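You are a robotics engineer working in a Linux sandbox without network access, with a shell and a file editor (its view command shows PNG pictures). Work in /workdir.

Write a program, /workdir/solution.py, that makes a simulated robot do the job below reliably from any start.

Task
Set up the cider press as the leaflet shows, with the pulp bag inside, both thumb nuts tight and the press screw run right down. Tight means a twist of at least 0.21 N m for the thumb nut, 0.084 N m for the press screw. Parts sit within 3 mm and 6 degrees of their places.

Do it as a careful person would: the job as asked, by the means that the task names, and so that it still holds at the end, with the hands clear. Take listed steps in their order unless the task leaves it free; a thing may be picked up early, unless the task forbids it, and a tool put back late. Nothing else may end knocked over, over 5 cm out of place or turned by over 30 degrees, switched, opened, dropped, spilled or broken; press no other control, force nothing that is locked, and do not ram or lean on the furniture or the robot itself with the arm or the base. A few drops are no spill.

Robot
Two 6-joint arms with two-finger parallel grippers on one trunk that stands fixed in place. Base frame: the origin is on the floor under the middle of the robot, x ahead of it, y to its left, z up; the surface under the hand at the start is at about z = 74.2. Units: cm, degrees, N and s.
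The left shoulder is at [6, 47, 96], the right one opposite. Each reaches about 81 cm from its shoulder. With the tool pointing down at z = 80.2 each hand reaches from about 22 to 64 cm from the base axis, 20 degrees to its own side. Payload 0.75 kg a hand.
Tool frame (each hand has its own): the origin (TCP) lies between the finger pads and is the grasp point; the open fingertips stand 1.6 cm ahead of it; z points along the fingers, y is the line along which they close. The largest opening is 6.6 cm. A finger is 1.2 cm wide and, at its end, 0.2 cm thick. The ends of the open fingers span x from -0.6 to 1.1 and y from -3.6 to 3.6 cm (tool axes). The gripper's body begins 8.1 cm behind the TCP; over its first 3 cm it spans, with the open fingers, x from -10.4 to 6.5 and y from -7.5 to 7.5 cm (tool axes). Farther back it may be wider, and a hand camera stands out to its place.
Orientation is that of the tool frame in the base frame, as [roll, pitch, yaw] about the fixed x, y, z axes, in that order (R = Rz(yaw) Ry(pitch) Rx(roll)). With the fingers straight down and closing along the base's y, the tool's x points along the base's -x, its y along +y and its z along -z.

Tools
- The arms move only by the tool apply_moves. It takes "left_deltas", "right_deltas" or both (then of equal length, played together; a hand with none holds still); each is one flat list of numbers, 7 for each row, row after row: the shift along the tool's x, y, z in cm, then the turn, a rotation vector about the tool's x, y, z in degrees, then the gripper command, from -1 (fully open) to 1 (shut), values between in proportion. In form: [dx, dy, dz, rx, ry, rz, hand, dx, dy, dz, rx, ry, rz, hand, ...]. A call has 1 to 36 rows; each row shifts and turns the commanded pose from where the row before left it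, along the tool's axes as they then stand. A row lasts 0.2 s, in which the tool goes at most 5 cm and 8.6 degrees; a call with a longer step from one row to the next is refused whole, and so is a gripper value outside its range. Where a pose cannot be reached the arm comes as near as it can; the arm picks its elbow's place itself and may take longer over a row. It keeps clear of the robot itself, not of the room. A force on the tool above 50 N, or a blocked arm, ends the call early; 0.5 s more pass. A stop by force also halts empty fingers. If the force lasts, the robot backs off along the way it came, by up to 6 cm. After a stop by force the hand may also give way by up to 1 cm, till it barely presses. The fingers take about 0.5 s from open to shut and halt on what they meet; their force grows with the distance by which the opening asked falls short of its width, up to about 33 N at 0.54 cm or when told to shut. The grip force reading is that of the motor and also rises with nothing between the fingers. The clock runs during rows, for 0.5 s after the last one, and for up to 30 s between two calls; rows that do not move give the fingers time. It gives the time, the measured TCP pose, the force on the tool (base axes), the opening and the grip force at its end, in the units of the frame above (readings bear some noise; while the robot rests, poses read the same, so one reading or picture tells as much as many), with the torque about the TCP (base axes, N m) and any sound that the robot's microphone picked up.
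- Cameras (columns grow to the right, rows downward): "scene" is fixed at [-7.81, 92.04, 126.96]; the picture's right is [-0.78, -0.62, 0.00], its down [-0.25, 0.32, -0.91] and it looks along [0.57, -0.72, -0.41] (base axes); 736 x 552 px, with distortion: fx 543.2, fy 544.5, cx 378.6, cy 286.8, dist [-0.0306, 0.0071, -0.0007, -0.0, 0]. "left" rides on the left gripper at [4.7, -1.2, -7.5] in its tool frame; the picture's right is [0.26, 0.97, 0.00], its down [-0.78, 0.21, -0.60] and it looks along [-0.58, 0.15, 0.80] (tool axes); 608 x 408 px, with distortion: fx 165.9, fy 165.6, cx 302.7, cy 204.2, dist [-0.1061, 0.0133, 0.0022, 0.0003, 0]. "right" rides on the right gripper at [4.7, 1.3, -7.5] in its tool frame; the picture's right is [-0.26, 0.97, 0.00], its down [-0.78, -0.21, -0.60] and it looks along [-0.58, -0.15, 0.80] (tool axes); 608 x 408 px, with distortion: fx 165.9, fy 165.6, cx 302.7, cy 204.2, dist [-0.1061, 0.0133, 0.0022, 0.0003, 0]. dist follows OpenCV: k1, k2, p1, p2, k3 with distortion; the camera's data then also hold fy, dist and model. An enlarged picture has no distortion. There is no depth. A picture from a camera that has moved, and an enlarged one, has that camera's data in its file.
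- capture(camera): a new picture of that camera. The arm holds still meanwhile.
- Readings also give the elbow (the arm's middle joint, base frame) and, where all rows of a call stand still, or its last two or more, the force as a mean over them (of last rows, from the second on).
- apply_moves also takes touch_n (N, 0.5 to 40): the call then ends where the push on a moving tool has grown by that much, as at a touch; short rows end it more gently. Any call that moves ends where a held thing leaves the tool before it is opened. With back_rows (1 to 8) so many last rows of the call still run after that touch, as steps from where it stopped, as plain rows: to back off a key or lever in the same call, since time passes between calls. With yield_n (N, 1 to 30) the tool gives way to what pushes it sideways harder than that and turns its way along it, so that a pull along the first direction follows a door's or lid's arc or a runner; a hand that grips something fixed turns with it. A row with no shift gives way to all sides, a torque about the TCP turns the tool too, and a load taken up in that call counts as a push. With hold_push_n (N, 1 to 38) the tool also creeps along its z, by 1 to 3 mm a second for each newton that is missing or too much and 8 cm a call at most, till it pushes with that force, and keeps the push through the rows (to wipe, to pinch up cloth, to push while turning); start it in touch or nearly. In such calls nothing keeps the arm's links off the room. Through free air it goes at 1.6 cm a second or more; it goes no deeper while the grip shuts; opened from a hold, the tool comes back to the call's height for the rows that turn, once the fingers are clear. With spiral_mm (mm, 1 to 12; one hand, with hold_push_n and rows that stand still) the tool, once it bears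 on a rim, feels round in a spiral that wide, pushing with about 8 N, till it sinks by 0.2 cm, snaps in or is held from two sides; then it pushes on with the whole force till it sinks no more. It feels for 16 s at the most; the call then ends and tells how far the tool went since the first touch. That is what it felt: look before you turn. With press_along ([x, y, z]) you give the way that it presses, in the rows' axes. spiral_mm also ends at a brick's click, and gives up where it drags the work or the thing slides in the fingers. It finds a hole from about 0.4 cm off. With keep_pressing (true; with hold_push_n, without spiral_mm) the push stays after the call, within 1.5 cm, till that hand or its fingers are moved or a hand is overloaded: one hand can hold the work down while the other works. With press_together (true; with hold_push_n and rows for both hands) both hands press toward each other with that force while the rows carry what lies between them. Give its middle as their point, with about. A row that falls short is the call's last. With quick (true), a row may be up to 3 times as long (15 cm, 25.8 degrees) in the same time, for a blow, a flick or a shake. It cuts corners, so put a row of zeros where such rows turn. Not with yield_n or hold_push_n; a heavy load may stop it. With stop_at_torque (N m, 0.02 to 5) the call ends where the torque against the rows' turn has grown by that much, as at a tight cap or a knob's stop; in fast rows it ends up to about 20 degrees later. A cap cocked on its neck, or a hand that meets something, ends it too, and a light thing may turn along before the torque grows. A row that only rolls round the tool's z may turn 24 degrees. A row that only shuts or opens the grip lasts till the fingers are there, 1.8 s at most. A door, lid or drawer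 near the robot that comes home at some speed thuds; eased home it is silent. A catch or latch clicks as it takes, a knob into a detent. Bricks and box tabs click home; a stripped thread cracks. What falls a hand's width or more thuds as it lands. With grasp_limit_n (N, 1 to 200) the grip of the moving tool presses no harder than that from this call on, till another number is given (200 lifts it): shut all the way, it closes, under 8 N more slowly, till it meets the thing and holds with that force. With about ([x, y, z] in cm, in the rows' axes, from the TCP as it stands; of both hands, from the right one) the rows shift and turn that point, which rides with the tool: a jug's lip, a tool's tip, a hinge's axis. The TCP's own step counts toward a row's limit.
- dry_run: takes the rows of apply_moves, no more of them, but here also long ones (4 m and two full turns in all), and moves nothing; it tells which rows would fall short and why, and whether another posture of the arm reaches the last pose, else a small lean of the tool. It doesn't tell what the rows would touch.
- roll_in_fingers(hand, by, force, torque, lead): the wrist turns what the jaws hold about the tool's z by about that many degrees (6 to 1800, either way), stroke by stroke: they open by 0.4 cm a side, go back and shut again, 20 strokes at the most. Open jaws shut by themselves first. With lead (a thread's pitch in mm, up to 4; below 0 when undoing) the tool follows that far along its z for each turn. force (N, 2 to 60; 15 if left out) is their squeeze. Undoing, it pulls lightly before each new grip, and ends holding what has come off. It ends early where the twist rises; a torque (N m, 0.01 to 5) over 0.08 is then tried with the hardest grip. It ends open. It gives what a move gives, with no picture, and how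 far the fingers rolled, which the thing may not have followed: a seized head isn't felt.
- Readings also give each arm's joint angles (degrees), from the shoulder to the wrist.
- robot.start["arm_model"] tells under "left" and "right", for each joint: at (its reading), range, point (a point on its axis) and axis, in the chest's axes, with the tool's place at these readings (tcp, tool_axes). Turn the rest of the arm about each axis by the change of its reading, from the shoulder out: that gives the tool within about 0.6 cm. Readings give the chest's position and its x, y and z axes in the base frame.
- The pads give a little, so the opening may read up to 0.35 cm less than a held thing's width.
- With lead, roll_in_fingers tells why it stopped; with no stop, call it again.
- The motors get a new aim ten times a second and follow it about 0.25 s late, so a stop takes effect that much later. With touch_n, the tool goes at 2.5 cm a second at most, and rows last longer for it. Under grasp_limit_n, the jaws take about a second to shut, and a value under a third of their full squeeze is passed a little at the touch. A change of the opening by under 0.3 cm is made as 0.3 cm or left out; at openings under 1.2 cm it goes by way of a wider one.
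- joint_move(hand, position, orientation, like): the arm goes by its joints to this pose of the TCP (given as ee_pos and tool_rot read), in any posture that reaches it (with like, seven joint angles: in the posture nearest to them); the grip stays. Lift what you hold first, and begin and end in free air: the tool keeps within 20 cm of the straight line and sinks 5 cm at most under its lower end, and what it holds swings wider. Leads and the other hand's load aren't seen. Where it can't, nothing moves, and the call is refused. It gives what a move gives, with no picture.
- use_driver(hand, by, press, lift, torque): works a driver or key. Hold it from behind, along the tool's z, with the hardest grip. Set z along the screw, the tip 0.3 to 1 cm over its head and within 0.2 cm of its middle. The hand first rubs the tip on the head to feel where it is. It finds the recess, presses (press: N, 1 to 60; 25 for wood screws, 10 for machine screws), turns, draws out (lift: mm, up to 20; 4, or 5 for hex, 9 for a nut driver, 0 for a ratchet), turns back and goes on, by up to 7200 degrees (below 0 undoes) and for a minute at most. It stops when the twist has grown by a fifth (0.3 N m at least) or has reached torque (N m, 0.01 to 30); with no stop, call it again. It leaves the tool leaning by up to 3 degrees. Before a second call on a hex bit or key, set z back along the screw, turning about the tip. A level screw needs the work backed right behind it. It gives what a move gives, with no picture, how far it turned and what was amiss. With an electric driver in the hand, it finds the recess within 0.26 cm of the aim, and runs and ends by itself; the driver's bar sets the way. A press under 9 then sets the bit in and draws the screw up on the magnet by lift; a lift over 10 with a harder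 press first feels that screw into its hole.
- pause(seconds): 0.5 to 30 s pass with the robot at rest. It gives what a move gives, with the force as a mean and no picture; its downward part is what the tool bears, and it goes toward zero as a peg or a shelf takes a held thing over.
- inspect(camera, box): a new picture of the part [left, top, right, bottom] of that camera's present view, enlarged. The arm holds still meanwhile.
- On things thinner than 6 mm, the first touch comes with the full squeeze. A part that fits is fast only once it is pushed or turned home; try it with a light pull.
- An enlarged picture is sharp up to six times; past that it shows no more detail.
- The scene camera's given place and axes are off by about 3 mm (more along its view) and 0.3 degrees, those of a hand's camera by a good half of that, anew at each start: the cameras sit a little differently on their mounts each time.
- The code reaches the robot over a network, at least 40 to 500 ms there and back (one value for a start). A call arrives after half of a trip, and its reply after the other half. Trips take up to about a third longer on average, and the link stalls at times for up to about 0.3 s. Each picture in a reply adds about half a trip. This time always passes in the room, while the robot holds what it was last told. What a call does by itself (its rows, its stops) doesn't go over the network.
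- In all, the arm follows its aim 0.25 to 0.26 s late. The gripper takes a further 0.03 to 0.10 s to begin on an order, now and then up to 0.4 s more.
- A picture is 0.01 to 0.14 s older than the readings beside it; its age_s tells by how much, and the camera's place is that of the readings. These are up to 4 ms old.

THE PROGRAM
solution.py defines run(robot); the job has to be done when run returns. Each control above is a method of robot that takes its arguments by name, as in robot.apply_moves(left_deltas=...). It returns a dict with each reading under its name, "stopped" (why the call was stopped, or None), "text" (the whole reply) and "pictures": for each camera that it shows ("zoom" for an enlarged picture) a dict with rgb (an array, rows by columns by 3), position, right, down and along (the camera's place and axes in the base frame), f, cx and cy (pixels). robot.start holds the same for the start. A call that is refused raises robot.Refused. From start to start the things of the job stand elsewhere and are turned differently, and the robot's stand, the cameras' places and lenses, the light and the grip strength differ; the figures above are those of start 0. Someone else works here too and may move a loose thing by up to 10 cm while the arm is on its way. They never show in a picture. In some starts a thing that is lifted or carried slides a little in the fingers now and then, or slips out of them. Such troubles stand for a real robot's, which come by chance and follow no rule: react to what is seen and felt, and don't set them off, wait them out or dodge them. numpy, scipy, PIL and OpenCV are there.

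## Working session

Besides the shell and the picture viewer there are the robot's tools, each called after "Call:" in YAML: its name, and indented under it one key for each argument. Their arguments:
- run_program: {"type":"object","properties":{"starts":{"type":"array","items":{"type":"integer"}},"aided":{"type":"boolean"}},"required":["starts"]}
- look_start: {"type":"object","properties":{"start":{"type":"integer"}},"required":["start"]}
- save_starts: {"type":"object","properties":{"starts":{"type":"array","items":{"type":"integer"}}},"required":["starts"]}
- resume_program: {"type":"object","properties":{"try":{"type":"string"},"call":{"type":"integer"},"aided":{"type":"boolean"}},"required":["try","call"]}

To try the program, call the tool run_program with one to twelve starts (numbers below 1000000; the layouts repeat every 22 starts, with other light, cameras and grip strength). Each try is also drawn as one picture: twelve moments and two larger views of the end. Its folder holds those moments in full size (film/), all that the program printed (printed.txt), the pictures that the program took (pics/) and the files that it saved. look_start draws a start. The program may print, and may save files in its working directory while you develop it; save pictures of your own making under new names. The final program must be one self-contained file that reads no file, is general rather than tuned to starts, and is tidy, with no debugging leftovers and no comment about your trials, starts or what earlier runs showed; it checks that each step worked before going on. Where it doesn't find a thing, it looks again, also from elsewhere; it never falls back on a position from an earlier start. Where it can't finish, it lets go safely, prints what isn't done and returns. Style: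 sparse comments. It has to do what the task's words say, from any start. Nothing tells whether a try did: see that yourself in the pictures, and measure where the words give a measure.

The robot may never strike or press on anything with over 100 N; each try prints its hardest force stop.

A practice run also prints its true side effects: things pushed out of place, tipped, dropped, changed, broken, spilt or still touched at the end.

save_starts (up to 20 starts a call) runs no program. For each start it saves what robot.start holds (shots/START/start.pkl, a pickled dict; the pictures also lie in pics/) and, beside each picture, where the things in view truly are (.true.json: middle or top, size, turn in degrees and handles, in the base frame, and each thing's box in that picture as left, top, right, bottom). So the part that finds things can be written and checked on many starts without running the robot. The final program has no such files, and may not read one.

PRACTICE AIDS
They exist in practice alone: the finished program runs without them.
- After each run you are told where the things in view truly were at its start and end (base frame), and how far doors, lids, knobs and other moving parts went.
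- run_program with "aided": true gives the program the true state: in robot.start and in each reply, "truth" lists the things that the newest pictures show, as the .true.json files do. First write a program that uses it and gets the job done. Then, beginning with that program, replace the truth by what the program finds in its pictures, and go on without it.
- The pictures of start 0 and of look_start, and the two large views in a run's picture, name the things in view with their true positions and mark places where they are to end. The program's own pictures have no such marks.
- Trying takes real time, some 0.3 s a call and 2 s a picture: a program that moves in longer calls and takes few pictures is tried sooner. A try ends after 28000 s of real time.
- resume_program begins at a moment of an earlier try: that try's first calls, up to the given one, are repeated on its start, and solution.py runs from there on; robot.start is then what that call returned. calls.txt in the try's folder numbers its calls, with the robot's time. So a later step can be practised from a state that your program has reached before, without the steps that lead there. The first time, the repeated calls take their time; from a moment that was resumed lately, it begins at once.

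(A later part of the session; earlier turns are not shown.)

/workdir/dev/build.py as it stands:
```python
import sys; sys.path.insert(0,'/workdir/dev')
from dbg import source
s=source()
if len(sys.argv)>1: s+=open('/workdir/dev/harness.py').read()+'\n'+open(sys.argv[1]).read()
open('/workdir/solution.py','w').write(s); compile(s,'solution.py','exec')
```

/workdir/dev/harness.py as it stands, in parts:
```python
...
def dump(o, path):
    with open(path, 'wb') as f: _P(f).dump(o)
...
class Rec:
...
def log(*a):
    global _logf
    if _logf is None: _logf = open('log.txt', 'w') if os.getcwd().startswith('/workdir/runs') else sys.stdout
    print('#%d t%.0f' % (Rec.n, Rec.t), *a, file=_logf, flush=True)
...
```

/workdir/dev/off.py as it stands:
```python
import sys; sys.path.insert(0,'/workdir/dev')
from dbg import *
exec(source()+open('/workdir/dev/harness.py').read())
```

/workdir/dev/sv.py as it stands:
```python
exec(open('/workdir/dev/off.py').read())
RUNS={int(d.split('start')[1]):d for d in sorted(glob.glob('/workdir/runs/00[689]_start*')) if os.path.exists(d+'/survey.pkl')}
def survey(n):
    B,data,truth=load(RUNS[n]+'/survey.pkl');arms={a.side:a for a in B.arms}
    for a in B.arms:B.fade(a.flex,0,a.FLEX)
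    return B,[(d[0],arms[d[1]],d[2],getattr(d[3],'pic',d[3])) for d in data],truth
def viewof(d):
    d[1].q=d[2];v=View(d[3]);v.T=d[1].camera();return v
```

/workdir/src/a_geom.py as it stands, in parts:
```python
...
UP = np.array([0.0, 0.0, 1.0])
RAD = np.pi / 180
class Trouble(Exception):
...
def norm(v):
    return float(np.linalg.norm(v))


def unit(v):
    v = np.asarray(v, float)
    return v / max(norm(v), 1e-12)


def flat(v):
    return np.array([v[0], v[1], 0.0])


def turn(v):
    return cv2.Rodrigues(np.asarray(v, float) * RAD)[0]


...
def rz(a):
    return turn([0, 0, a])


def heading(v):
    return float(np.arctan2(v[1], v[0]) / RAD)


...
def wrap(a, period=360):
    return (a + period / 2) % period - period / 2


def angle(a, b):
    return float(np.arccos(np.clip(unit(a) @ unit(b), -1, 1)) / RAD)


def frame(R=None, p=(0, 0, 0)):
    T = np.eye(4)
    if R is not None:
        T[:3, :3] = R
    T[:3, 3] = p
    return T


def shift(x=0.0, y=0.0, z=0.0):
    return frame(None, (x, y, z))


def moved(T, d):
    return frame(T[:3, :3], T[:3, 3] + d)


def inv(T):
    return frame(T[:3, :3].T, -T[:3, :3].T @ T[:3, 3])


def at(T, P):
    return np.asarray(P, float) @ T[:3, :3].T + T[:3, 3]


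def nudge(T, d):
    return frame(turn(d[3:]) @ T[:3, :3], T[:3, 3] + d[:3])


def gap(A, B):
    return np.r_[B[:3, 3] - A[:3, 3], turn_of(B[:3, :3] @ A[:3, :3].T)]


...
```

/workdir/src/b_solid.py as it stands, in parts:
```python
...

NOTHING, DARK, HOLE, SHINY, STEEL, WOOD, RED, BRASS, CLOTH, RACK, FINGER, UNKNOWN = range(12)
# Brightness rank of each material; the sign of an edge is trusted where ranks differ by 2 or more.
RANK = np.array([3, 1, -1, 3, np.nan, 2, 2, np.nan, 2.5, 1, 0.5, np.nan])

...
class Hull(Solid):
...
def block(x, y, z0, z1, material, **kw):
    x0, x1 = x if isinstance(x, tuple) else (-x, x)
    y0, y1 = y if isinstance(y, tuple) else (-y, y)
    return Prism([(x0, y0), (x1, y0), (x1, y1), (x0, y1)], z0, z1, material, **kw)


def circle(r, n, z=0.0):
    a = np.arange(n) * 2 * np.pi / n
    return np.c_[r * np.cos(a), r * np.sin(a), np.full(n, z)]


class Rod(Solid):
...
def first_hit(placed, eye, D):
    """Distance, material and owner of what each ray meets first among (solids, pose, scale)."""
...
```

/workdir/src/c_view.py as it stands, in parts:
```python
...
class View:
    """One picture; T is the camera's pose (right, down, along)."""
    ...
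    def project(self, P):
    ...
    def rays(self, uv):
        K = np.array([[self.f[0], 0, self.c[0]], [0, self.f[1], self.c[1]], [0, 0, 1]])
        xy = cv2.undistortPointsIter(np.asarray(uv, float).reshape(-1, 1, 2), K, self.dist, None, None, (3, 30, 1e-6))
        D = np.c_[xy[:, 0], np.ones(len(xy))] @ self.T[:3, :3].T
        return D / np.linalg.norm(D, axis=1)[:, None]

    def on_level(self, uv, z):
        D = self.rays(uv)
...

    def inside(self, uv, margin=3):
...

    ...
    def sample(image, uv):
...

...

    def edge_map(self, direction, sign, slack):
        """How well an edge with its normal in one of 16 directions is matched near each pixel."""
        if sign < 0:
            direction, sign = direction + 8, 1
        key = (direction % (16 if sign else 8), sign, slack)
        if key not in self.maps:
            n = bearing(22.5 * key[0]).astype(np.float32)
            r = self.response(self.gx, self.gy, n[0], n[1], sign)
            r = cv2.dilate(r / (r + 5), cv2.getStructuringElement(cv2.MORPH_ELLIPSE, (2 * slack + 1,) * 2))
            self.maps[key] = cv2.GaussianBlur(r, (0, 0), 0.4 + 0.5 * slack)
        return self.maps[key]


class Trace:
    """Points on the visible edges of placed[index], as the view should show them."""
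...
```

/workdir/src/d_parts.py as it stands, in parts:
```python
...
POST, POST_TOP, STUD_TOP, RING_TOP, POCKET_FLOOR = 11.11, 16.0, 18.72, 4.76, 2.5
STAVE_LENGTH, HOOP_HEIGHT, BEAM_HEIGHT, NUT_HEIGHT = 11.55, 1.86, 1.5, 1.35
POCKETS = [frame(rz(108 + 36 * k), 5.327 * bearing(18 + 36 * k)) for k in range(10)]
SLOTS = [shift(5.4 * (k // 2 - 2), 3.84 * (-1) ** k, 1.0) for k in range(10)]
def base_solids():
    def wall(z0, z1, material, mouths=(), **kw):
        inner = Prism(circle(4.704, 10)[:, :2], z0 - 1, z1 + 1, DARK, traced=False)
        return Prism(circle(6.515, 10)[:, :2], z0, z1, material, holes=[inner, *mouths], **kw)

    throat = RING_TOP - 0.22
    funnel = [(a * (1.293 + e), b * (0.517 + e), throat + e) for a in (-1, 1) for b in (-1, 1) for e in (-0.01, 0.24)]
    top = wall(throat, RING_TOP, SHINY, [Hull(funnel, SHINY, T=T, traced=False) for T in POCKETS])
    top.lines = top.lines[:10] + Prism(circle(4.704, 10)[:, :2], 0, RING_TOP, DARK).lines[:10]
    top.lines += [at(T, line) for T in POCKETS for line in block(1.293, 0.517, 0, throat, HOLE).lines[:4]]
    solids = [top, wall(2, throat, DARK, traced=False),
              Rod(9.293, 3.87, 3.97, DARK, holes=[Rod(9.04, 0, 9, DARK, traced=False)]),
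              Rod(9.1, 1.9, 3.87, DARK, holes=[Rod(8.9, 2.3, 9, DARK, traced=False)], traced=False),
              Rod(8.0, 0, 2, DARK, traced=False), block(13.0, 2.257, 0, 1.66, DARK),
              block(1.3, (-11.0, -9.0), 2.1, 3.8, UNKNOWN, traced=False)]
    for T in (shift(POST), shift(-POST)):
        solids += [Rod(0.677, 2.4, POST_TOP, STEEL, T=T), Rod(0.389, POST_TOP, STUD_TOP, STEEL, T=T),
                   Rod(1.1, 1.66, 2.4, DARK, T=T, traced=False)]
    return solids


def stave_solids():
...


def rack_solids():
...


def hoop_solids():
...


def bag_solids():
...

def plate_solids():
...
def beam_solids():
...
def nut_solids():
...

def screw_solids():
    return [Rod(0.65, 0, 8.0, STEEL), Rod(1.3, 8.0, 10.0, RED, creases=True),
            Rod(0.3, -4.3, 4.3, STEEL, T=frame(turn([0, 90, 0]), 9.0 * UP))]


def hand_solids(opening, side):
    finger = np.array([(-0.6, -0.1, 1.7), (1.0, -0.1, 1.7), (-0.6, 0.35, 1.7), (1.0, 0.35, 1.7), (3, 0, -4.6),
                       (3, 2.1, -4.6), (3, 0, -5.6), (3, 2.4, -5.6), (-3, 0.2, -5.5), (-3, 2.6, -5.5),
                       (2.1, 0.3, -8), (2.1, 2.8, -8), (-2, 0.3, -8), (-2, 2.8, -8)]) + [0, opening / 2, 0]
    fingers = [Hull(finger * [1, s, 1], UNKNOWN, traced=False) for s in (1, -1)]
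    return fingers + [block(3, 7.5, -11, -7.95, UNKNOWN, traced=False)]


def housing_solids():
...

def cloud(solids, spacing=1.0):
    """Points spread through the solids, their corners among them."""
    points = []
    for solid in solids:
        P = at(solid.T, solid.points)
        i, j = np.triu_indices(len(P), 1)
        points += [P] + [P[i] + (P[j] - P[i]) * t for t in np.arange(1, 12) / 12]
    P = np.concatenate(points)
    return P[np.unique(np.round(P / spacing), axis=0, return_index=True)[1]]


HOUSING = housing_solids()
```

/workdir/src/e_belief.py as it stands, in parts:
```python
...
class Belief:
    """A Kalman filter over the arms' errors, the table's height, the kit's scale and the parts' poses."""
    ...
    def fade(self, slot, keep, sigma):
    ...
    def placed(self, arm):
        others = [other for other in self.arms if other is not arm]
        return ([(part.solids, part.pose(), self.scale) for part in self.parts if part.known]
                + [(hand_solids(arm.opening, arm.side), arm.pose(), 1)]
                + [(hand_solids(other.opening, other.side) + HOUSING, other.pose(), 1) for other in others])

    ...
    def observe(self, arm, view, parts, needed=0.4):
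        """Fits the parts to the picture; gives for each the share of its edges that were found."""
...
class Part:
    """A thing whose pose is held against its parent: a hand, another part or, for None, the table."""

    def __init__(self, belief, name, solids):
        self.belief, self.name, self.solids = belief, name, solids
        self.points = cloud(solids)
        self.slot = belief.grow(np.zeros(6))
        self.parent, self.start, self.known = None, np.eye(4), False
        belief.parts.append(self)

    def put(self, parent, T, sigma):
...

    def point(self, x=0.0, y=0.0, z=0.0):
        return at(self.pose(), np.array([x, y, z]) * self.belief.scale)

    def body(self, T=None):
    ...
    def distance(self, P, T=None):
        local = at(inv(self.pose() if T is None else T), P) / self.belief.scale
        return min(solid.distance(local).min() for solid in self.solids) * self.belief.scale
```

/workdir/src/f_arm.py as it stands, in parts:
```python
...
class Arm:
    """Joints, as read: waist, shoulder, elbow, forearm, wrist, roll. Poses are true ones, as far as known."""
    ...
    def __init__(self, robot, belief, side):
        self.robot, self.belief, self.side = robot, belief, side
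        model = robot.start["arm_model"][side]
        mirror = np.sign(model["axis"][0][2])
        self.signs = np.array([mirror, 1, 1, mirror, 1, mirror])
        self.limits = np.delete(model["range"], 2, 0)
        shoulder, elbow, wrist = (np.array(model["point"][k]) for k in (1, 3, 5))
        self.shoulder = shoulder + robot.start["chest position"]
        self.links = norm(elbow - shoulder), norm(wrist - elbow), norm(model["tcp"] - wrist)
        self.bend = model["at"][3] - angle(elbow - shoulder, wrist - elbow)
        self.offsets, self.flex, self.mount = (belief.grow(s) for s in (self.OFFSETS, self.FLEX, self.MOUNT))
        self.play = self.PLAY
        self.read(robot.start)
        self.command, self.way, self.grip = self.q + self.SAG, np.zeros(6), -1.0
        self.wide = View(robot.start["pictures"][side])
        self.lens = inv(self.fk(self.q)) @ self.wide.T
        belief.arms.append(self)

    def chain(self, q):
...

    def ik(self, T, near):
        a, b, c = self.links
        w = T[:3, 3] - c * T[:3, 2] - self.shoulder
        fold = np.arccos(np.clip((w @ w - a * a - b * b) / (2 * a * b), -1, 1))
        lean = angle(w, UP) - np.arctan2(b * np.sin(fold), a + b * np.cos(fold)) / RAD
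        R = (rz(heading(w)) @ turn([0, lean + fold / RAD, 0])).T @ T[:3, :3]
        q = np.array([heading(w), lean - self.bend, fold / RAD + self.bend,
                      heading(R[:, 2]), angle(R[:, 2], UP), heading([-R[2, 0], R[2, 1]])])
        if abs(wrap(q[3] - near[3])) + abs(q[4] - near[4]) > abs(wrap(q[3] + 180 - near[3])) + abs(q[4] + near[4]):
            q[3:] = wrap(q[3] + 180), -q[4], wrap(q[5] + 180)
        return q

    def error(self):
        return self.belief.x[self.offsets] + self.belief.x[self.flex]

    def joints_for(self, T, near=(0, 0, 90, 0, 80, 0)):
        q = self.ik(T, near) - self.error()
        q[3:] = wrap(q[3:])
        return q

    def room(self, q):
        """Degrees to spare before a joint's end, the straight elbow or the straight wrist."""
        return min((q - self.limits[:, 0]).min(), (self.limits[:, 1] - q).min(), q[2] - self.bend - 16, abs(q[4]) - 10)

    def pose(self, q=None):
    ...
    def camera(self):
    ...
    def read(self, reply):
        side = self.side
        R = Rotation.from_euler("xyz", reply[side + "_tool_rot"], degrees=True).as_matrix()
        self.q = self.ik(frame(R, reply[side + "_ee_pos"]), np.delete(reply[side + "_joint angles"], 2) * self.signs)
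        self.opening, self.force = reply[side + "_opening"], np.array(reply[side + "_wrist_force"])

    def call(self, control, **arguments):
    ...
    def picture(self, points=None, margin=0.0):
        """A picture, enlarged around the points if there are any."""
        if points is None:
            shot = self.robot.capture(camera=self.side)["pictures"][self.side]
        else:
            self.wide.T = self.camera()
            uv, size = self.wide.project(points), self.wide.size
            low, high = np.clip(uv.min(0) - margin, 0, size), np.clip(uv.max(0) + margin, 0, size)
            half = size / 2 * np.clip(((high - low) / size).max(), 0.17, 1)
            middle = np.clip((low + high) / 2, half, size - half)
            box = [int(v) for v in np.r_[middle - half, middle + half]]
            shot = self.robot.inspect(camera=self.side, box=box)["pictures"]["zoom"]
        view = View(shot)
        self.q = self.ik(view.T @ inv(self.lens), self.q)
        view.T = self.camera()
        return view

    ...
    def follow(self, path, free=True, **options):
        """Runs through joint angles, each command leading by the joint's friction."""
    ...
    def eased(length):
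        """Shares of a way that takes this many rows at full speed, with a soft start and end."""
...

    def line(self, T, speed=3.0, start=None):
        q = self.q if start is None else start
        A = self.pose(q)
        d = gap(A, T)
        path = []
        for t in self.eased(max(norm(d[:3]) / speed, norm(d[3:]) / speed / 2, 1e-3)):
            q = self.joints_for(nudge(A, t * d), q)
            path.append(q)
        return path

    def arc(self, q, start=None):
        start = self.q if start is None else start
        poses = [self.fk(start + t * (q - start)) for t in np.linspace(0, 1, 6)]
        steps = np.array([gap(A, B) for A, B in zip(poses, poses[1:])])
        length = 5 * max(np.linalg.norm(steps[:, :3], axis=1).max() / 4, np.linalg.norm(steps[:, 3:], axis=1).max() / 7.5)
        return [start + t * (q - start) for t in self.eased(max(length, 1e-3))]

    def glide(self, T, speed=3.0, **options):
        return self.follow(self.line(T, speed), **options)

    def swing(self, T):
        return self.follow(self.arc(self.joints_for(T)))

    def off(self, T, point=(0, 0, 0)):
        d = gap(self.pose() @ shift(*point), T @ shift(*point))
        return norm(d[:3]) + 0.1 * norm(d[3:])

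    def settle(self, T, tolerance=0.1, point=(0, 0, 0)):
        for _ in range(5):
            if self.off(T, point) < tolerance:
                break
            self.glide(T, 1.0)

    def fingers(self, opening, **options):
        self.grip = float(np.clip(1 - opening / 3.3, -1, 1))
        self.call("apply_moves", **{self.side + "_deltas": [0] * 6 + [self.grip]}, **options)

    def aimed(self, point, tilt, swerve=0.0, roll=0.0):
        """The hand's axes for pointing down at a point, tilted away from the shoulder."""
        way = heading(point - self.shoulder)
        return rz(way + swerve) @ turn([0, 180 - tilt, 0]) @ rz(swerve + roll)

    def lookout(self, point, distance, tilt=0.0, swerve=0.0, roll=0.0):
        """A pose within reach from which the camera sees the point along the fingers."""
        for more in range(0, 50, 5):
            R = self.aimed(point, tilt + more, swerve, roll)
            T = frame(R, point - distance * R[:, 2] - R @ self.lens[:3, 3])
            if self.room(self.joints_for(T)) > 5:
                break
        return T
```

```bash
cd /workdir; python3 - <<'E'
s=open('src/d_parts.py').read()
s=s.replace('''Rod(8.0, 0, 2, DARK, traced=False), block(13.0, 2.257, 0, 1.66, DARK),
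              block(1.3, (-11.0, -9.0), 2.1, 3.8, UNKNOWN, traced=False)]
    for T in (shift(POST), shift(-POST)):
        solids += [Rod(0.677, 2.4, POST_TOP, STEEL, T=T), Rod(0.389, POST_TOP, STUD_TOP, STEEL, T=T),
                   Rod(1.1, 1.66, 2.4, DARK, T=T, traced=False)]''','''Rod(8.0, 0, 2, DARK, traced=False), block(13.0, 2.257, 0, 1.66, DARK)]
    for side in (-1, 1):
        T = shift(side * POST)
        solids += [Rod(0.677, 2.4, POST_TOP, STEEL, T=T), Rod(0.389, POST_TOP, STUD_TOP, STEEL, T=T),
                   Rod(1.1, 1.66, 2.4, DARK, T=T, traced=False),
                   block(1.3, 1.2, 2.1, 3.8, UNKNOWN, T=shift(y=side * 10.2), traced=False)]''')
a=s.index('def screw_solids');b=s.index('def hand_solids')
s=s[:a]+'''def screw_solids():
    return [Rod(0.65, -SCREW_LENGTH, -1.05, STEEL), Rod(1.25, -1.05, 1.05, RED, creases=True),
            Rod(0.35, -4.35, 4.35, STEEL, T=frame(turn([0, 90, 0])))]


def holder_solids():
    return [block(3.6, 3.6, 0, 4.5, RACK)]


'''+s[b:]
s=s.replace("STAVE_LENGTH, HOOP_HEIGHT, BEAM_HEIGHT, NUT_HEIGHT = 11.55, 1.86, 1.5, 1.35","STAVE_LENGTH, HOOP_HEIGHT, BEAM_HEIGHT, NUT_HEIGHT, SCREW_LENGTH = 11.55, 1.86, 1.5, 1.35, 9.4")
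open('src/d_parts.py','w').write(s)
s=open('src/e_belief.py').read()
s=s.replace('''    def __init__(self, belief, name, solids):
        self.belief, self.name, self.solids = belief, name, solids
''','''    def __init__(self, belief, name, solids, level=0.0, period=0, rest=np.eye(4)):
        self.belief, self.name, self.solids = belief, name, solids
        self.level, self.period, self.rest = level, period, rest
''')
open('src/e_belief.py','w').write(s)
E
cat > src/g_find.py <<'E'


# ---------------------------------------------------------------- finding things

# Mean and spread of log brightness, log red/green and log green/blue, against the table's colour.
COLOURS = {NOTHING: ([-0.1, 0, 0], [0.3, 0.025, 0.05]), DARK: ([-1.4, -0.38, 0.13], [0.6, 0.13, 0.1]),
           RED: ([-0.75, 0.65, 0.05], [0.4, 0.2, 0.2]), WOOD: ([-0.7, 0.19, 0.3], [0.4, 0.08, 0.13]),
           CLOTH: ([-0.3, 0.05, 0.2], [0.25, 0.05, 0.1]), RACK: ([-1.4, 0.21, 0.14], [0.5, 0.08, 0.13]),
           BRASS: ([-0.5, 0.19, 0.85], [0.45, 0.12, 0.35]), STEEL: ([-0.25, -0.06, -0.09], [0.45, 0.05, 0.07]),
           UNKNOWN: ([-1, 0, 0], [1.2, 0.3, 0.3])}
BENCH = np.array([[18.0, -60.0], [82.0, 68.0]])


class Sight:
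    """A view with what fills it: the open table, known things or the hands."""

    def __init__(self, arm, view):
        self.view, self.table = view, arm.belief.table
        grid = np.mgrid[2:view.size[1]:5, 2:view.size[0]:5][::-1].transpose(1, 2, 0)
        uv = grid.reshape(-1, 2)
        self.owner = first_hit(arm.belief.placed(arm), view.T[:3, 3], view.rays(uv))[2].reshape(grid.shape[:2])
        ground = view.on_level(uv, self.table)[:, :2]
        bare = (self.owner.ravel() < 0) & np.all((ground > BENCH[0] + 8) & (ground < BENCH[1] - 8), 1)
        self.soft = cv2.blur(view.rgb, (3, 3))
        rgb = self.soft[uv[:, 1], uv[:, 0]][bare if bare.sum() > 50 else slice(None)] + 4.0
        light = rgb.sum(1)
        self.white = np.median(rgb[light >= 0.7 * np.percentile(light, 80)], 0)

    def open_at(self, uv):
        return self.view.sample(np.float32(self.owner < 0), (uv - 2) / 5) > 0.99

    def evidence(self, uv):
        """For each material, how likely it is that these pixels show it."""
        r, g, b = np.moveaxis(np.log((self.view.sample(self.soft, uv) + 4.0) / self.white), -1, 0)
        colour = np.stack([(r + g + b) / 3, r - g, g - b], -1).astype(np.float32)
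        odds = {material: (1 + (((colour - np.float32(mean)) / np.float32(spread)) ** 2).sum(-1) / 6) ** -4.5 / np.prod(spread)
                for material, (mean, spread) in COLOURS.items()}
        total = sum(odds.values())
        return {material: np.float32(o / total) for material, o in odds.items()}

    def likeness(self, part, T):
        """How well the colours agree with the part standing at T."""
        uv = self.view.project(part.body(T))
        uv = uv[self.view.inside(uv)]
        if len(uv) < 10:
            return 0.0
        material = first_hit([(part.solids, T, part.belief.scale)], self.view.T[:3, 3], self.view.rays(uv))[1]
        evidence = self.evidence(uv)
        hits = [evidence[m][material == m] for m in set(material) & set(COLOURS) - {NOTHING, UNKNOWN}]
        return float(np.concatenate(hits).mean()) if hits else 0.0

    def candidates(self, part, zone, count=3):
        """The best poses for the part, by its outline and colours in the picture redrawn from above."""
        scale = part.belief.scale
        z, density = self.table + part.level * scale, 3.0
        rest = frame(part.rest[:3, :3], part.rest[:3, 3] * scale)
        size = np.linalg.norm(part.body(rest)[:, :2], axis=1).max() + 1.5
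        xs, ys = (np.arange(zone[0][k] - size, zone[1][k] + size, 1 / density) for k in (0, 1))
        P = np.stack([*np.meshgrid(xs, ys), np.full((len(ys), len(xs)), z)], -1)
        uv = self.view.project(P)
        ahead = (P - self.view.T[:3, 3]) @ self.view.T[:3, 2] > 8
        clear = np.float32(self.open_at(uv) & ahead)
        chart = View(dict(rgb=self.view.sample(self.view.rgb, uv), f=400 * density, cx=len(xs) // 2, cy=len(ys) // 2,
                          right=[1, 0, 0], down=[0, 1, 0], along=UP, position=[0, 0, -400]))
        evidence = {m: e * clear for m, e in self.evidence(uv).items()}
        clear = cv2.erode(clear, np.ones((3, 3)))
        edges, faces = self.template(part, rest, size)
        reach = int(size * density) + 1
        best, best_yaw = np.zeros((2, len(ys) - 2 * reach, len(xs) - 2 * reach), np.float32)
        for yaw in np.arange(0, part.period or 1, min(90 / size, 10)):
            R = rz(yaw)[:2, :2]
            marks = [(p, chart.edge_map(round((way + yaw) / 22.5), sign, 1, clear), 1 / len(edges)) for p, way, sign in edges]
            score = np.zeros_like(best)
            for p, image, weight in marks + [(p, evidence[material], weight) for p, material, weight in faces]:
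                u, v = np.round(R @ p * density).astype(int) + reach
                score += np.float32(weight) * image[v:v + best.shape[0], u:u + best.shape[1]]
            best_yaw[score > best], best = yaw, np.maximum(score, best)
        found = []
        for _ in range(count):
            _, score, _, (u, v) = cv2.minMaxLoc(best)
            found.append((score, frame(rz(best_yaw[v, u]), [xs[u + reach], ys[v + reach], 0]) @ rest))
            cv2.circle(best, (u, v), int(0.6 * size * density), 0, -1)
        return found

    @staticmethod
    def template(part, rest, size):
        """Edges (place, direction, sign) and faces (place, material, weight) of the part seen from above."""
        scale = part.belief.scale
        placed, eye = [(part.solids, rest, scale)], np.array([0, 0, 400.0])
        above = View(dict(rgb=np.zeros((300, 300, 3), np.uint8), f=3200, cx=150, cy=150,
                          right=[1, 0, 0], down=[0, -1, 0], along=-UP, position=eye))
        trace = Trace(above, placed, 0, 3)
        P = at(rest, trace.p * scale)
        level = np.flatnonzero(np.abs(P[:, 2] - part.level * scale) < 1.5)
        edges = [(P[i, :2], -heading(trace.normal[i]), int(trace.sign[i])) for i in level[::len(level) // 60 + 1]]
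        P = np.random.default_rng(0).uniform(-size, size, (3000, 3)) * [1, 1, 0]
        P = P[np.linalg.norm(P, axis=1) < size]
        far, material, owner = first_hit(placed, eye, (P - eye) / 400)
        on = np.flatnonzero(np.isin(material, list(COLOURS)) & (np.abs(400 - far - part.level * scale) < 3.5))[:60]
        away = np.linalg.norm(P[:, None] - P[owner >= 0][:400], axis=2).min(1)
        around = np.flatnonzero((owner < 0) & (away > 0.8) & (away < 2.2))[:30]
        main = np.bincount(material[on]).argmax()
        return edges, ([(P[i, :2], material[i], 1 / len(on)) for i in on]
                       + [(P[i, :2], main, -0.7 / len(around)) for i in around])
E
python3 - <<'E'
s=open('/workdir/src/c_view.py').read()
s=s.replace("def edge_map(self, direction, sign, slack):","def edge_map(self, direction, sign, slack, mask=1):")
s=s.replace("r = cv2.dilate(r / (r + 5), cv2","r = cv2.dilate(mask * r / (r + 5), cv2")
open('/workdir/src/c_view.py','w').write(s)
E
cat > tmp/g1.py <<'E'
exec(open('/workdir/dev/sv.py').read())
def kit(B):
    return {'top hoop':Part(B,'hoop',hoop_solids(),1.86),'pulp bag':Part(B,'bag',bag_solids(),9.7),'pressing plate':Part(B,'plate',plate_solids(),.77),'crossbeam':Part(B,'beam',beam_solids(),1.5,180),
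     'thumb nut':Part(B,'nut',nut_solids(),1.35),'rack':Part(B,'rack',rack_solids(),2.0,180),'screw':Part(B,'screw',screw_solids(),1.3,360,frame(turn([90,0,0]),1.25*UP)),'holder':Part(B,'holder',holder_solids(),4.5,90)}
for n in map(int,sys.argv[1:]):
    B,data,truth=survey(n);K=kit(B);B.parts[0].solids=base_solids();T={t['name']:t['centre'] for t in truth};T['rack']=np.mean([t['centre'] for t in truth if 'stave' in t['name']],0)
    res={k:[] for k in K};t0=time.time()
    for a in B.arms:a.opening=6.6
    for d in data:
        if d[0] not in('wide','first'):continue
        for a in B.arms:a.q=a.joints_for(frame(turn([0,180,0]),[26,a.shoulder[1],108]))
        v=viewof(d);S=Sight(d[1],v)
        for k,p in K.items():
            if (k in('rack','screw','holder'))!=(d[1].side=='right') and k!='thumb nut':continue
            zone=np.clip([v.T[:2,3]-[15,30],v.T[:2,3]+[45,30]],BENCH[0],BENCH[1])
            res[k]+=[(s,P[:2,3],heading(P[:3,0])) for s,P in S.candidates(p,zone)]
    print('--',n,'%.0fs'%(time.time()-t0))
    for k,r in res.items():
        r.sort(key=lambda e:-e[0]);cl=[]
        for e in r:
            for c in cl:
                if norm(c[0][1]-e[1])<3:c.append(e);break
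            else:cl.append([e])
        print('  %-6s'%K[k].name,' | '.join('%s%s %s'%('*' if k in T and norm(c[0][1]-T[k][:2])<2.5 else '',c[0][1].round().astype(int),','.join('%.2f'%e[0] for e in c[:3])) for c in cl[:4 if 'nut' in k else 3]))
E
python3 tmp/g1.py 0 2 6
```

```text
-- 0 4s
  hoop   [49 33] 0.75,0.75,0.72 | *[59 52] 0.71,0.70 | [ 63 -17] 0.70,0.51
  bag    *[66 30] 1.20,1.15 | [54 49] 1.05,0.94 | [58 27] 0.96,0.92,0.83
  plate  *[50 33] 1.78,1.77,1.74 | [52 36] 0.68,0.56 | [ 64 -18] 0.66
  beam   *[41 35] 1.72,1.71,1.69 | [42 23] 1.13,1.12,1.09 | [41 43] 0.93,0.91
  nut    *[42 11] 1.55,1.50,1.49 | [36  6] 1.52,1.44,1.40 | [41 34] 1.50,1.49,1.45 | [40 46] 0.73
  rack   *[ 43 -13] 1.12,1.10,1.08 | [ 26 -40] 0.97 | [ 26 -23] 0.96
  screw  [ 31 -48] 0.96 | [ 61 -27] 0.95,0.79 | [ 30 -40] 0.94
  holder [ 61 -17] 1.33,1.22,1.15 | [27 -1] 1.06 | [ 27 -19] 1.04
-- 2 4s
  hoop   *[27 56] 1.65 | [61 39] 0.94,0.85,0.84 | [59 57] 0.87
  bag    *[39 37] 1.16,1.13,0.88 | [26 54] 0.97 | [37 30] 0.94,0.93,0.90
  plate  *[47 57] 1.79,1.25 | [63 35] 0.87,0.83 | [27 57] 0.80
  beam   *[24 23] 1.54,1.50 | [27 12] 1.01,0.98 | [22 31] 0.94,0.90
  nut    [23 24] 1.64,1.34 | *[32  0] 1.55,1.33,0.97 | [33  9] 1.52,1.36,1.26 | [81 37] 1.09
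  rack   *[ 31 -25] 1.22,1.05,0.59 | [ 33 -35] 0.83,0.66 | [ 34 -23] 0.73
  screw  [ 57 -22] 1.43,1.36,1.32 | [ 46 -23] 1.03,0.98,0.95 | [ 60 -49] 0.80
  holder [ 49 -16] 1.27,1.26,1.22 | [ 33 -32] 1.14,0.98,0.95 | [ 32 -26] 1.06,0.94,0.78
-- 6 3s
  hoop   *[53 41] 1.38,1.18,1.15 | [75 19] 0.80,0.65 | [19 39] 0.79
  bag    [49 41] 1.07 | [46 41] 1.03 | *[54 27] 1.03,1.02,0.88
  plate  *[38 38] 1.80,1.75,1.74 | [54 42] 0.78,0.73 | [76 19] 0.76
  beam   *[28 32] 1.57,1.44,0.74 | [29 20] 0.97,0.94,0.63 | [27 40] 0.83,0.73
  nut    [35  1] 1.56,1.51,1.48 | *[34 14] 1.52,1.51,1.50 | [28 31] 1.01,0.98 | [ 31 -45] 0.83,0.81
  rack   *[ 39 -33] 1.18,1.01,1.01 | [ 36 -43] 0.74 | [ 20 -26] 0.72
  screw  [ 63 -23] 1.07,0.98,0.78 | [ 56 -15] 0.82,0.70 | [69  7] 0.80
  holder [ 38 -23] 1.15,0.98,0.95 | [ 55 -22] 1.12,1.08,0.98 | [ 36 -40] 1.05,0.87
```

```bash
cd /workdir; python3 - <<'E'
s=open('src/f_arm.py').read()
s=s.replace('''    def joints_for(self, T, near=(0, 0, 90, 0, 80, 0)):
        q = self.ik(T, near) - self.error()
        q[3:] = wrap(q[3:])
        return q
''','''    def joints_for(self, T):
        return wrap(self.ik(T) - self.error())
''')
s=s.replace("    def ik(self, T, near):","    def ik(self, T):")
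a=s.index("        q = np.array([heading(w), lean");b=s.index("    def error(self)")
s=s[:a]+'''        return np.array([heading(w), lean - self.bend, fold / RAD + self.bend,
                         heading(R[:, 2]), angle(R[:, 2], UP), heading([-R[2, 0], R[2, 1]])])

'''+s[b:]
s=s.replace("abs(q[4]) - 10)","q[4] - 12)")
s=s.replace('''self.q = self.ik(frame(R, reply[side + "_ee_pos"]), np.delete(reply[side + "_joint angles"], 2) * self.signs)''','''self.q = self.ik(frame(R, reply[side + "_ee_pos"]))''')
s=s.replace("self.q = self.ik(view.T @ inv(self.lens), self.q)","self.q = self.ik(view.T @ inv(self.lens))")
s=s.replace('''        mirror = np.sign(model["axis"][0][2])
        self.signs = np.array([mirror, 1, 1, mirror, 1, mirror])
''','')
a=s.index("    def line(self");b=s.index("    def arc(self")
s=s[:a]+'''    def line(self, T, speed=3.0, start=None):
        A = self.pose(start)
        d = gap(A, T)
        return [self.joints_for(nudge(A, t * d)) for t in self.eased(max(norm(d[:3]), norm(d[3:]) / 2, 1e-3) / speed)]

'''+s[b:]
a=s.index("    def glide(self")
s=s[:a]+'''    def glide(self, T, speed=3.0, **options):
        path = self.line(T, speed)
        if np.abs(np.diff([self.q] + path, axis=0)).max() > 60:
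            raise Trouble(f"the {self.side} wrist cannot follow")
        return self.follow(path, **options)

    def off(self, T, point=(0, 0, 0)):
        d = gap(self.pose() @ shift(*point), T @ shift(*point))
        return norm(d[:3]) + 0.1 * norm(d[3:])

    def settle(self, T, tolerance=0.15, point=(0, 0, 0)):
        for _ in range(4):
            if self.off(T, point) < tolerance:
                break
            self.glide(T, 1.0)

    def fingers(self, opening, **options):
        self.grip = float(np.clip(1 - opening / 3.3, -1, 1))
        self.call("apply_moves", **{self.side + "_deltas": [0] * 6 + [self.grip]}, **options)

    def spare(self, T):
        return self.room(self.joints_for(T))

    def within(self, T):
        """The pose, drawn toward the shoulder as far as it takes to reach it."""
        inward = unit(flat(self.shoulder - T[:3, 3]))
        for _ in range(25):
            if self.joints_for(T)[2] - self.bend > 20:
                break
            T = moved(T, inward)
        return T

    def aimed(self, point, tilt, swerve=0.0, roll=0.0):
        """The hand's axes for pointing down at a point, tilted away from the shoulder."""
        return rz(heading(point - self.shoulder) + swerve) @ turn([0, 180 - tilt, 0]) @ rz(swerve + roll)

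    def lookout(self, point, distance, tilt=0.0, swerve=0.0, roll=0.0):
        """A pose within reach from which the camera sees the point along the fingers."""
        for more in range(0, 50, 5):
            R = self.aimed(point, tilt + more, swerve, roll)
            T = frame(R, point - distance * R[:, 2] - R @ self.lens[:3, 3])
            if self.spare(T) > 5:
                break
        return self.within(T)

    def load(self):
        return [part for part in self.belief.parts if part.known and part.parent is self]

    def shape(self, opening=None):
        """Points of the hand and of what it holds, in its own frame."""
        spread = [0, (self.opening if opening is None else opening) / 2, 0]
        return np.concatenate([FINGER_CLOUD + spread, (FINGER_CLOUD + spread) * [1, -1, 1], BODY_CLOUD]
                              + [part.body(part.local()) for part in self.load()])

    def distance(self, P):
        T, points, hinges = self.chain(self.q + self.error())
        along = np.clip((P - points[2]) @ hinges[3], 0, self.links[1])
        forearm = np.linalg.norm(P - points[2] - along[:, None] * hinges[3], axis=1).min() - 4
        local = at(inv(T), P)
        return min(forearm, *(solid.distance(local).min() for solid in finger_solids(self.opening) + BODY))
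'''
open('src/f_arm.py','w').write(s)

s=open('src/d_parts.py').read()
a=s.index('def hand_solids');b=s.index('def cloud')
s=s[:a]+'''def finger_solids(opening):
    return [Hull((FINGER + [0, opening / 2, 0]) * [1, side, 1], UNKNOWN, traced=False) for side in (1, -1)]


def body_solids():
    far = [(-10.4, -9.6), (-11.6, -12.5), (-7.7, -14.5), (-6.35, -11.4), (-2, -12), (-2, -15)]
    near = [(6.5, -8.5), (5.5, -6.9), (3, -8.5), (3, -11)]
    cameras = [Hull([(x, y, z) for x, z in corners for y in (-2.6, 2.6)], UNKNOWN) for corners in (far, near)]
    return [block(3, 7.5, -11, -7.95, UNKNOWN), block(3, 4, -22, -11, UNKNOWN)] + cameras


'''+s[b:]
s=s.replace("HOUSING = housing_solids()\n",'''FINGER = np.array([(-0.6, -0.1, 1.65), (1.0, -0.1, 1.65), (-0.6, 0.3, 1.65), (1.0, 0.3, 1.65), (3, 0, -4.6),
                   (3, 2.1, -4.6), (3, 0, -5.6), (3, 2.4, -5.6), (-3, 0.2, -5.5), (-3, 2.6, -5.5),
                   (2.1, 0.3, -8), (2.1, 2.8, -8), (-2, 0.3, -8), (-2, 2.8, -8)])
BODY = body_solids()
FINGER_CLOUD, BODY_CLOUD = cloud(finger_solids(0)[:1]), cloud(BODY, 1.5)
''')
open('src/d_parts.py','w').write(s)
s=open('src/b_solid.py').read()
s=s.replace("CLOTH, RACK, FINGER, UNKNOWN = range(12)","CLOTH, RACK, UNKNOWN = range(11)").replace("2.5, 1, 0.5, np.nan])","2.5, 1, np.nan])")
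open('src/b_solid.py','w').write(s)
s=open('src/e_belief.py').read()
s=s.replace("[(hand_solids(arm.opening, arm.side), arm.pose(), 1)]","[(finger_solids(arm.opening) + BODY[:1], arm.pose(), 1)]")
s=s.replace("(hand_solids(other.opening, other.side) + HOUSING, other.pose(), 1)","(finger_solids(other.opening) + BODY, other.pose(), 1)")
s=s.replace('''        local = at(inv(self.pose() if T is None else T), P) / self.belief.scale
        return min(solid.distance(local).min() for solid in self.solids) * self.belief.scale
''','''        local = at(inv(self.pose() if T is None else T), P) / self.belief.scale
        box = np.maximum(local - self.points.max(0), self.points.min(0) - local).max(1)
        near = local[box < 5]
        return self.belief.scale * (min(solid.distance(near).min() for solid in self.solids) if len(near) else box.min())
''')
s=s.replace('''    def point(self, x=0.0''','''    def sized(self, T):
        return frame(T[:3, :3], T[:3, 3] * self.belief.scale)

    def point(self, x=0.0''')
open('src/e_belief.py','w').write(s)
s=open('src/g_find.py').read()
s=s.replace("rest = frame(part.rest[:3, :3], part.rest[:3, 3] * scale)","rest = part.sized(part.rest)")
s=s.replace('''        self.view, self.table = view, arm.belief.table
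        grid = np.mgrid[2:view.size[1]:5, 2:view.size[0]:5][::-1].transpose(1, 2, 0)
        uv = grid.reshape(-1, 2)
        self.owner = first_hit(arm.belief.placed(arm), view.T[:3, 3], view.rays(uv))[2].reshape(grid.shape[:2])
        ground = view.on_level(uv, self.table)[:, :2]
        bare = (self.owner.ravel() < 0) & np.all(''','''        self.view, self.table = view, arm.belief.table
        grid = np.mgrid[2:view.size[1]:5, 2:view.size[0]:5][::-1].transpose(1, 2, 0)
        uv = grid.reshape(-1, 2)
        self.rays, self.open = view.rays(uv), np.ones(grid.shape[:2], np.float32)
        self.cover(arm.belief.placed(arm))
        ground = view.on_level(uv, self.table)[:, :2]
        bare = (self.open.ravel() > 0) & np.all(''')
s=s.replace('''    def open_at(self, uv):
        return self.view.sample(np.float32(self.owner < 0), (uv - 2) / 5) > 0.99
''','''    def cover(self, placed):
        self.open *= first_hit(placed, self.view.T[:3, 3], self.rays)[2].reshape(self.open.shape) < 0

    def open_at(self, P, uv):
        ahead = (P - self.view.T[:3, 3]) @ self.view.T[:3, 2] > 8
        return ahead & (self.view.sample(self.open, (uv - 2) / 5) > 0.99)

    def table_votes(self, P):
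        """1 where these points look like the bare table, -1 where they don't, 0 where they aren't seen."""
        uv = self.view.project(P)
        light = self.view.sample(self.soft, uv).sum(-1) > 0.55 * self.white.sum()
        return self.open_at(P, uv) * np.where(light, 1, -1)
''')
s=s.replace('''        ahead = (P - self.view.T[:3, 3]) @ self.view.T[:3, 2] > 8
        clear = np.float32(self.open_at(uv) & ahead)
''','''        clear = np.float32(self.open_at(P, uv))
''')
open('src/g_find.py','w').write(s)
E
cat > src/h_bench.py <<'E'


# ---------------------------------------------------------------- moving, looking and handling

ON_TABLE = np.array([0.7, 0.7, 0.03, 0.2, 0.2, 4.0])
IN_HAND = np.array([0.15, 0.06, 0.15, 1.0, 1.5, 1.0])


def downward(p, tilt=0.0, way=0.0):
    return frame(rz(way) @ turn([0, 180 - tilt, 0]), p)


class Bench:
    def __init__(self, robot):
        self.belief = belief = Belief(74.2)
        self.left, self.right = Arm(robot, belief, "left"), Arm(robot, belief, "right")
        self.base = Part(belief, "base", base_solids(), 4.4, 180)
        self.rack = Part(belief, "rack", rack_solids(), 2.0, 180)
        self.staves = [Part(belief, "stave", stave_solids()) for _ in SLOTS]
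        self.hoop = Part(belief, "hoop", hoop_solids(), HOOP_HEIGHT)
        self.bag = Part(belief, "bag", bag_solids(), 9.7)
        self.plate = Part(belief, "plate", plate_solids(), 0.8)
        self.beam = Part(belief, "beam", beam_solids(), BEAM_HEIGHT, 180)
        self.nuts = [Part(belief, "nut", nut_solids(), NUT_HEIGHT) for _ in range(2)]
        self.screw = Part(belief, "screw", screw_solids(), 1.3, 360, frame(turn([90, 0, 0]), 1.25 * UP))
        self.holder = Part(belief, "holder", holder_solids(), 4.5, 90)
        self.top = None

    table = property(lambda self: self.belief.table)
    scale = property(lambda self: self.belief.scale)

    def other(self, arm):
        return self.left if arm is self.right else self.right

    def clearance(self, arm, T, ignore=(), opening=None):
        P = at(T, arm.shape(opening))
        things = [part for part in self.belief.parts if part.known and part.parent is not arm] + [self.other(arm)]
        return min(P[:, 2].min() - self.table + 1, *(thing.distance(P) for thing in things if thing not in ignore))

    def merit(self, arm, T, ignore=(), opening=None):
        """0 for a roomy pose, falling below -10 for one that is out of reach or touches something."""
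        q = arm.joints_for(T)
        spare = arm.room(q)
        if spare < 0:
            return spare - 100
        clear = self.clearance(arm, T, ignore, opening)
        return 20 * min(clear - 0.5, 0) + min(clear - 2, 0) + min(spare - 20, 0) / 10 - abs(q[5]) / 150

    def travel(self, arm, T, ignore=()):
        """Goes to T by the lowest way that keeps clear of everything."""
        start = arm.pose()
        ends = [(E[:3, 3], self.clearance(arm, E, ignore)) for E in (start, T)]
        level, best = max(start[2, 3], T[2, 3]), (-np.inf, None)
        for lift in (None, 0, 4, 8, 12, 17, 23):
            A, B = (E if lift is None else arm.within(moved(E, (level + lift - E[2, 3]) * UP)) for E in (start, T))
            path = arm.line(A) if norm(A[:3, 3] - start[:3, 3]) > 0.5 else []
            path += arm.arc(arm.joints_for(B), path[-1] if path else None)
            path += arm.line(T, start=path[-1]) if norm(B[:3, 3] - T[:3, 3]) > 0.5 else []
            if np.abs(np.diff([arm.q] + path, axis=0)).max() > 60:
                continue
            worst = min(0, min(map(arm.room, path)) + 5)
            for E in map(arm.pose, path):
                wanted = min(3.0, *(0.8 * clear - 0.2 + 0.25 * norm(E[:3, 3] - p) for p, clear in ends))
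                worst = min(worst, self.clearance(arm, E, ignore) - wanted)
            best = max(best, (worst, path), key=lambda choice: choice[0])
            if worst >= 0:
                break
        if best[0] < -2:
            raise Trouble(f"no clear way for the {arm.side} arm")
        if arm.follow(best[1]):
            raise Trouble(f"the {arm.side} arm was stopped")

    def park(self, arm):
        self.travel(arm, downward([26, 0.75 * arm.shoulder[1], self.table + 32]))

    def look(self, arm, parts, points=None, needed=0.4):
        """Takes a close picture and fits the parts; tells whether the first of them is there."""
        view = arm.picture(parts[0].body() if points is None else points, 14)
        return self.belief.observe(arm, view, parts, needed)[parts[0]] >= needed

    def calibrate(self):
        """Finds the base and learns each arm's errors from a round of looks at it."""
        belief, base = self.belief, self.base
        self.park(self.right)
        for arm, side in ((self.left, 1), (self.right, -1)):
            self.travel(arm, downward([36, 3 + 6 * side, 106], 28, -12 * side))
            if not base.known:
                self.find_base(arm)
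            spread, views = belief.P.copy(), []
            for distance, tilt, swerve, roll in ((42, 30, 0, 0), (36, 28, 0, 25), (34, 30, 30, 65), (34, 30, -30, 10),
                                                 (32, 20, -20, -50), (32, 15, 0, -95), (34, 42, 15, -20)):
                self.travel(arm, arm.lookout(base.point(z=5), distance, tilt, swerve * side, roll * side))
                views.append((arm.picture(at(base.pose(), circle(11, 8, 4)), 12), arm.q))
                self.fit_base(arm, views[-1][0], (0, -4, 4, -8, 8) if len(views) < 3 else (0,))
            belief.P, shares = spread, []
            for view, arm.q in views:
                belief.fade(arm.flex, 0.4, arm.FLEX)
                shares.append(belief.observe(arm, view, [base])[base])
            if np.median(shares) < 0.6:
                raise Trouble("the base does not show clearly")
            self.park(arm)

    def find_base(self, arm):
        for _ in range(3):
            sight = Sight(arm, arm.picture())
            score, T = sight.candidates(self.base, BENCH, 1)[0]
            if score > 0.7:
                T = max((T @ frame(rz(36 * k)) for k in range(5)),
                        key=lambda T: sight.likeness(self.base, moved(T, self.table * UP)))
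                self.base.put(None, T, [3, 3, 0.01, 0.05, 0.05, 6])
                self.belief.observe(arm, sight.view, [self.base])
                return
            self.travel(arm, moved(arm.pose(), [0, 14 if arm.pose()[1, 3] < 12 else -26, 0]))
        raise Trouble("the base is not to be seen")

    def fit_base(self, arm, view, rolls):
        belief, best = self.belief, (-1, None, None)
        x, P = belief.x, belief.P
        for roll in rolls:
            belief.x, belief.P = x.copy(), P
            belief.x[arm.offsets][5] += roll
            share = belief.observe(arm, view, [self.base])[self.base]
            best = max(best, (share, belief.x, belief.P), key=lambda fit: fit[0])
            if share > 0.85:
                break
        belief.x, belief.P = best[1:] if best[0] >= 0.4 else (x, P)

    def survey(self, arm):
        """Wide pictures of the arm's half of the table."""
        sights, side = [], np.sign(arm.shoulder[1])
        for x, y, tilt in ((32, 10, 8), (46, 14, 26), (48, 38, 24), (31, 40, 6)):
            self.travel(arm, arm.within(downward([x, y * side, self.table + 31], tilt)))
            sights.append(Sight(arm, arm.picture()))
        return sights

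    def close_view(self, arm, part):
        middle = part.body().mean(0)
        size = np.linalg.norm(part.body() - middle, axis=1).max()
        poses = [arm.lookout(middle, 17 + 1.2 * size + back, tilt, swerve)
                 for back in (0, 6, 12) for tilt, swerve in ((12, 0), (22, 50), (22, -50))]
        seen = [np.mean(first_hit(self.belief.placed(arm)[:-2], at(T, arm.lens[:3, 3]), part.body() - at(T, arm.lens[:3, 3]))[2]
                        == [p for p in self.belief.parts if p.known].index(part)) for T in poses]
        merits = [self.merit(arm, T) + 4 * share - 0.1 * k for k, (T, share) in enumerate(zip(poses, seen))]
        self.travel(arm, poses[int(np.argmax(merits))])

    def confirm(self, arm, part, T):
        """Looks closely at where the part seems to lie, and keeps it there if it does."""
        belief = self.belief
        self.lay(part, T)
        self.close_view(arm, part)
        x, P = belief.x.copy(), belief.P.copy()
        view = arm.picture(part.body(), 16)
        share = max(belief.observe(arm, view, [part], 0.3)[part] for _ in range(1))
        view.T = arm.camera()
        likeness = Sight(arm, view).likeness(part, part.pose())
        log("confirm", part.name, part.point(), share, likeness)
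        if share < 0.45 or likeness < 0.2:
            belief.x, belief.P, part.known = x, P, False
        return part.known

    def lay(self, part, T):
        sigma = ON_TABLE * [1, 1, 1, 1, 1, part.period > 0]
        part.put(None, T, [0.7, 0.7, 0.15, 6, 6, 5] if part is self.screw else sigma)
        if part is self.rack:
            for stave, slot in zip(self.staves, SLOTS):
                stave.put(part, part.sized(slot), [0.08, 0.08, 0.05, 1.0, 1.0, 1.5])

    def pick_out(self, part, sights, zone=BENCH):
        """Tries the likeliest places for the part in the sights."""
        found = sorted((c for sight in sights for c in sight.candidates(part, zone)), key=lambda c: -c[0])
        tried = []
        for score, T in found:
            if score > 0.6 and len(tried) < 4 and all(norm(T[:3, 3] - p) > 2.5 for p in tried):
                tried.append(T[:3, 3])
                arm = self.left if T[1, 3] > -6 else self.right
                if self.other(arm).pose()[1, 3] * np.sign(arm.shoulder[1]) > -28:
                    self.park(self.other(arm))
                log("candidate", part.name, score)
                if self.confirm(arm, part, T):
                    for sight in sights:
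                        sight.cover([(part.solids, part.pose(), self.scale)])
                    return True
        return False

    def find_kit(self):
        sights = self.survey(self.right)
        self.park(self.right)
        sights += self.survey(self.left)
        for part in (self.beam, self.plate, self.hoop, self.bag, *self.nuts, self.rack, self.screw):
            if not part.known and not self.pick_out(part, sights):
                raise Trouble(f"the {part.name} is not to be found")
        self.pick_out(self.holder, sights, self.screw.point()[:2] + [[-18, -18], [18, 18]])
        P = np.mgrid[0:100, -70:80, 0:1][..., 0].transpose(1, 2, 0) + self.table * UP
        votes = cv2.blur(np.float32(sum(sight.table_votes(P) for sight in sights)), (3, 3))
        self.top = np.uint8(votes > 0)
        known = np.concatenate([part.body()[:, 1::-1] for part in self.belief.parts if part.known]) + [70, 0]
        cv2.fillConvexPoly(self.top, cv2.convexHull(np.int32(known.round())), 1)
        self.top[int(max(part.body()[:, 0].max() for part in (self.hoop, self.bag, self.plate))):, 80:] = 0
        self.park(self.right)

    def on_top(self, P):
        """Whether the table is under all these points."""
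        x, y = np.clip(np.round(P[:, :2]).astype(int) + [0, 70], 0, np.array(self.top.shape) - 1).T
        return bool(self.top[x, y].all())
E
cat > dev/m_a.py <<'E'
def run(robot):
    robot=Rec(robot);J=Bench(robot)
    try:
        J.calibrate();log('CAL',J.left.error(),J.right.error(),J.table,J.scale)
        dump(J,'cp_%04d_cal.pkl'%Rec.n)
        J.find_kit();cv2.imwrite('top.png',J.top[::-1,::-1]*255)
        dump(J,'cp_%04d_kit.pkl'%Rec.n)
        for part in(J.screw,J.rack,J.holder):
            if part.known:
                for sw in(-60,60):
                    J.travel(J.right,J.right.lookout(part.body().mean(0),32 if part is J.rack else 24,30,sw));J.look(J.right,[part])
    except Trouble as e:log('TROUBLE',e);print('TROUBLE',e)
E
python3 dev/build.py dev/m_a.py; cat > tmp/g2.py <<'E'
exec(open('/workdir/dev/sv.py').read())
for n in range(12):
    B0,data,truth=survey(n);st=pickle.load(open(f'shots/{n}/start.pkl','rb'))
    class R:start=st
    J=Bench(R);d=data[0];a=J.left;a.q=d[2];J.right.q=J.right.joints_for(downward([26,-36,108]))
    v=View(d[3]);v.T=a.camera();a.picture=lambda:v
    S=Sight(a,v);c=S.candidates(J.base,BENCH,2);J.find_base(a)
    t=[t for t in truth if t['name']=='press base'][0]
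    print(n,'%.2f %.2f'%(c[0][0],c[1][0]),'%.0f'%wrap(heading(c[0][1][:3,0])-t['yaw'],180),'%.1f'%wrap(heading(J.base.pose()[:3,0])-t['yaw'],180),J.base.point()[:2]-t['centre'][:2])
E
python3 tmp/g2.py | cut -c1-70
```

```text
#0 t0   ob 1 l f165 base 0.82 [ 1.08 -1.09 -1.85 -5.48  3.81 -3.04]
0 1.01 0.64 76 -2.7 [ 1.46 -0.2 ]
#0 t0   ob 2 l f165 base 0.40 [ 0.09 -0.2  -0.43 -2.73  1.2   0.19]
1 1.16 0.63 80 -29.7 [ 2.4  -0.99]
#0 t0   ob 3 l f165 base 0.56 [ 0.95  0.19 -1.39  1.19  2.37  5.75]
2 1.13 0.66 -5 -72.2 [1.06 0.7 ]
#0 t0   ob 4 l f165 base 0.92 [-0.8   0.63  1.14 -0.04 -0.99 -4.66]
3 1.11 0.69 75 0.1 [ 0.62 -0.38]
#0 t0   ob 5 l f165 base 0.91 [ 0.38  0.58  0.01  5.27 -2.3   2.1 ]
4 1.26 0.62 64 -1.8 [ 0.22 -0.82]
#0 t0   ob 6 l f165 base 0.91 [-0.11 -0.1   1.1  -2.08 -2.97 -3.7 ]
5 1.29 0.61 7 3.8 [-0.39  0.25]
#0 t0   ob 7 l f165 base 0.91 [-0.3   0.14  0.65  0.19 -2.69 -2.47]
6 1.23 0.65 71 -1.9 [-0.01 -1.11]
#0 t0   ob 8 l f165 base 0.94 [-0.08 -0.51 -1.54 -2.21  3.56 -9.67]
7 1.11 0.57 85 2.4 [1.66 2.01]
#0 t0   ob 9 l f165 base 0.94 [-0.17 -0.49 -0.1  -4.81  2.01 -4.08]
8 1.19 0.69 80 1.5 [-1.1   1.28]
#0 t0   ob 10 l f165 base 0.94 [-0.35  0.26  1.14 -0.08 -4.43 -5.28]
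9 1.26 0.65 6 3.5 [-1.51  0.34]
#0 t0   ob 11 l f165 base 0.93 [-0.45  0.16  0.48 -0.77 -0.11 -3.99]
10 1.26 0.68 76 0.8 [0.34 0.7 ]
#0 t0   ob 12 l f165 base 0.93 [-0.01 -0.08  0.03  0.34 -0.46 -7.92]
11 1.26 0.67 80 1.9 [0.62 0.6 ]
```

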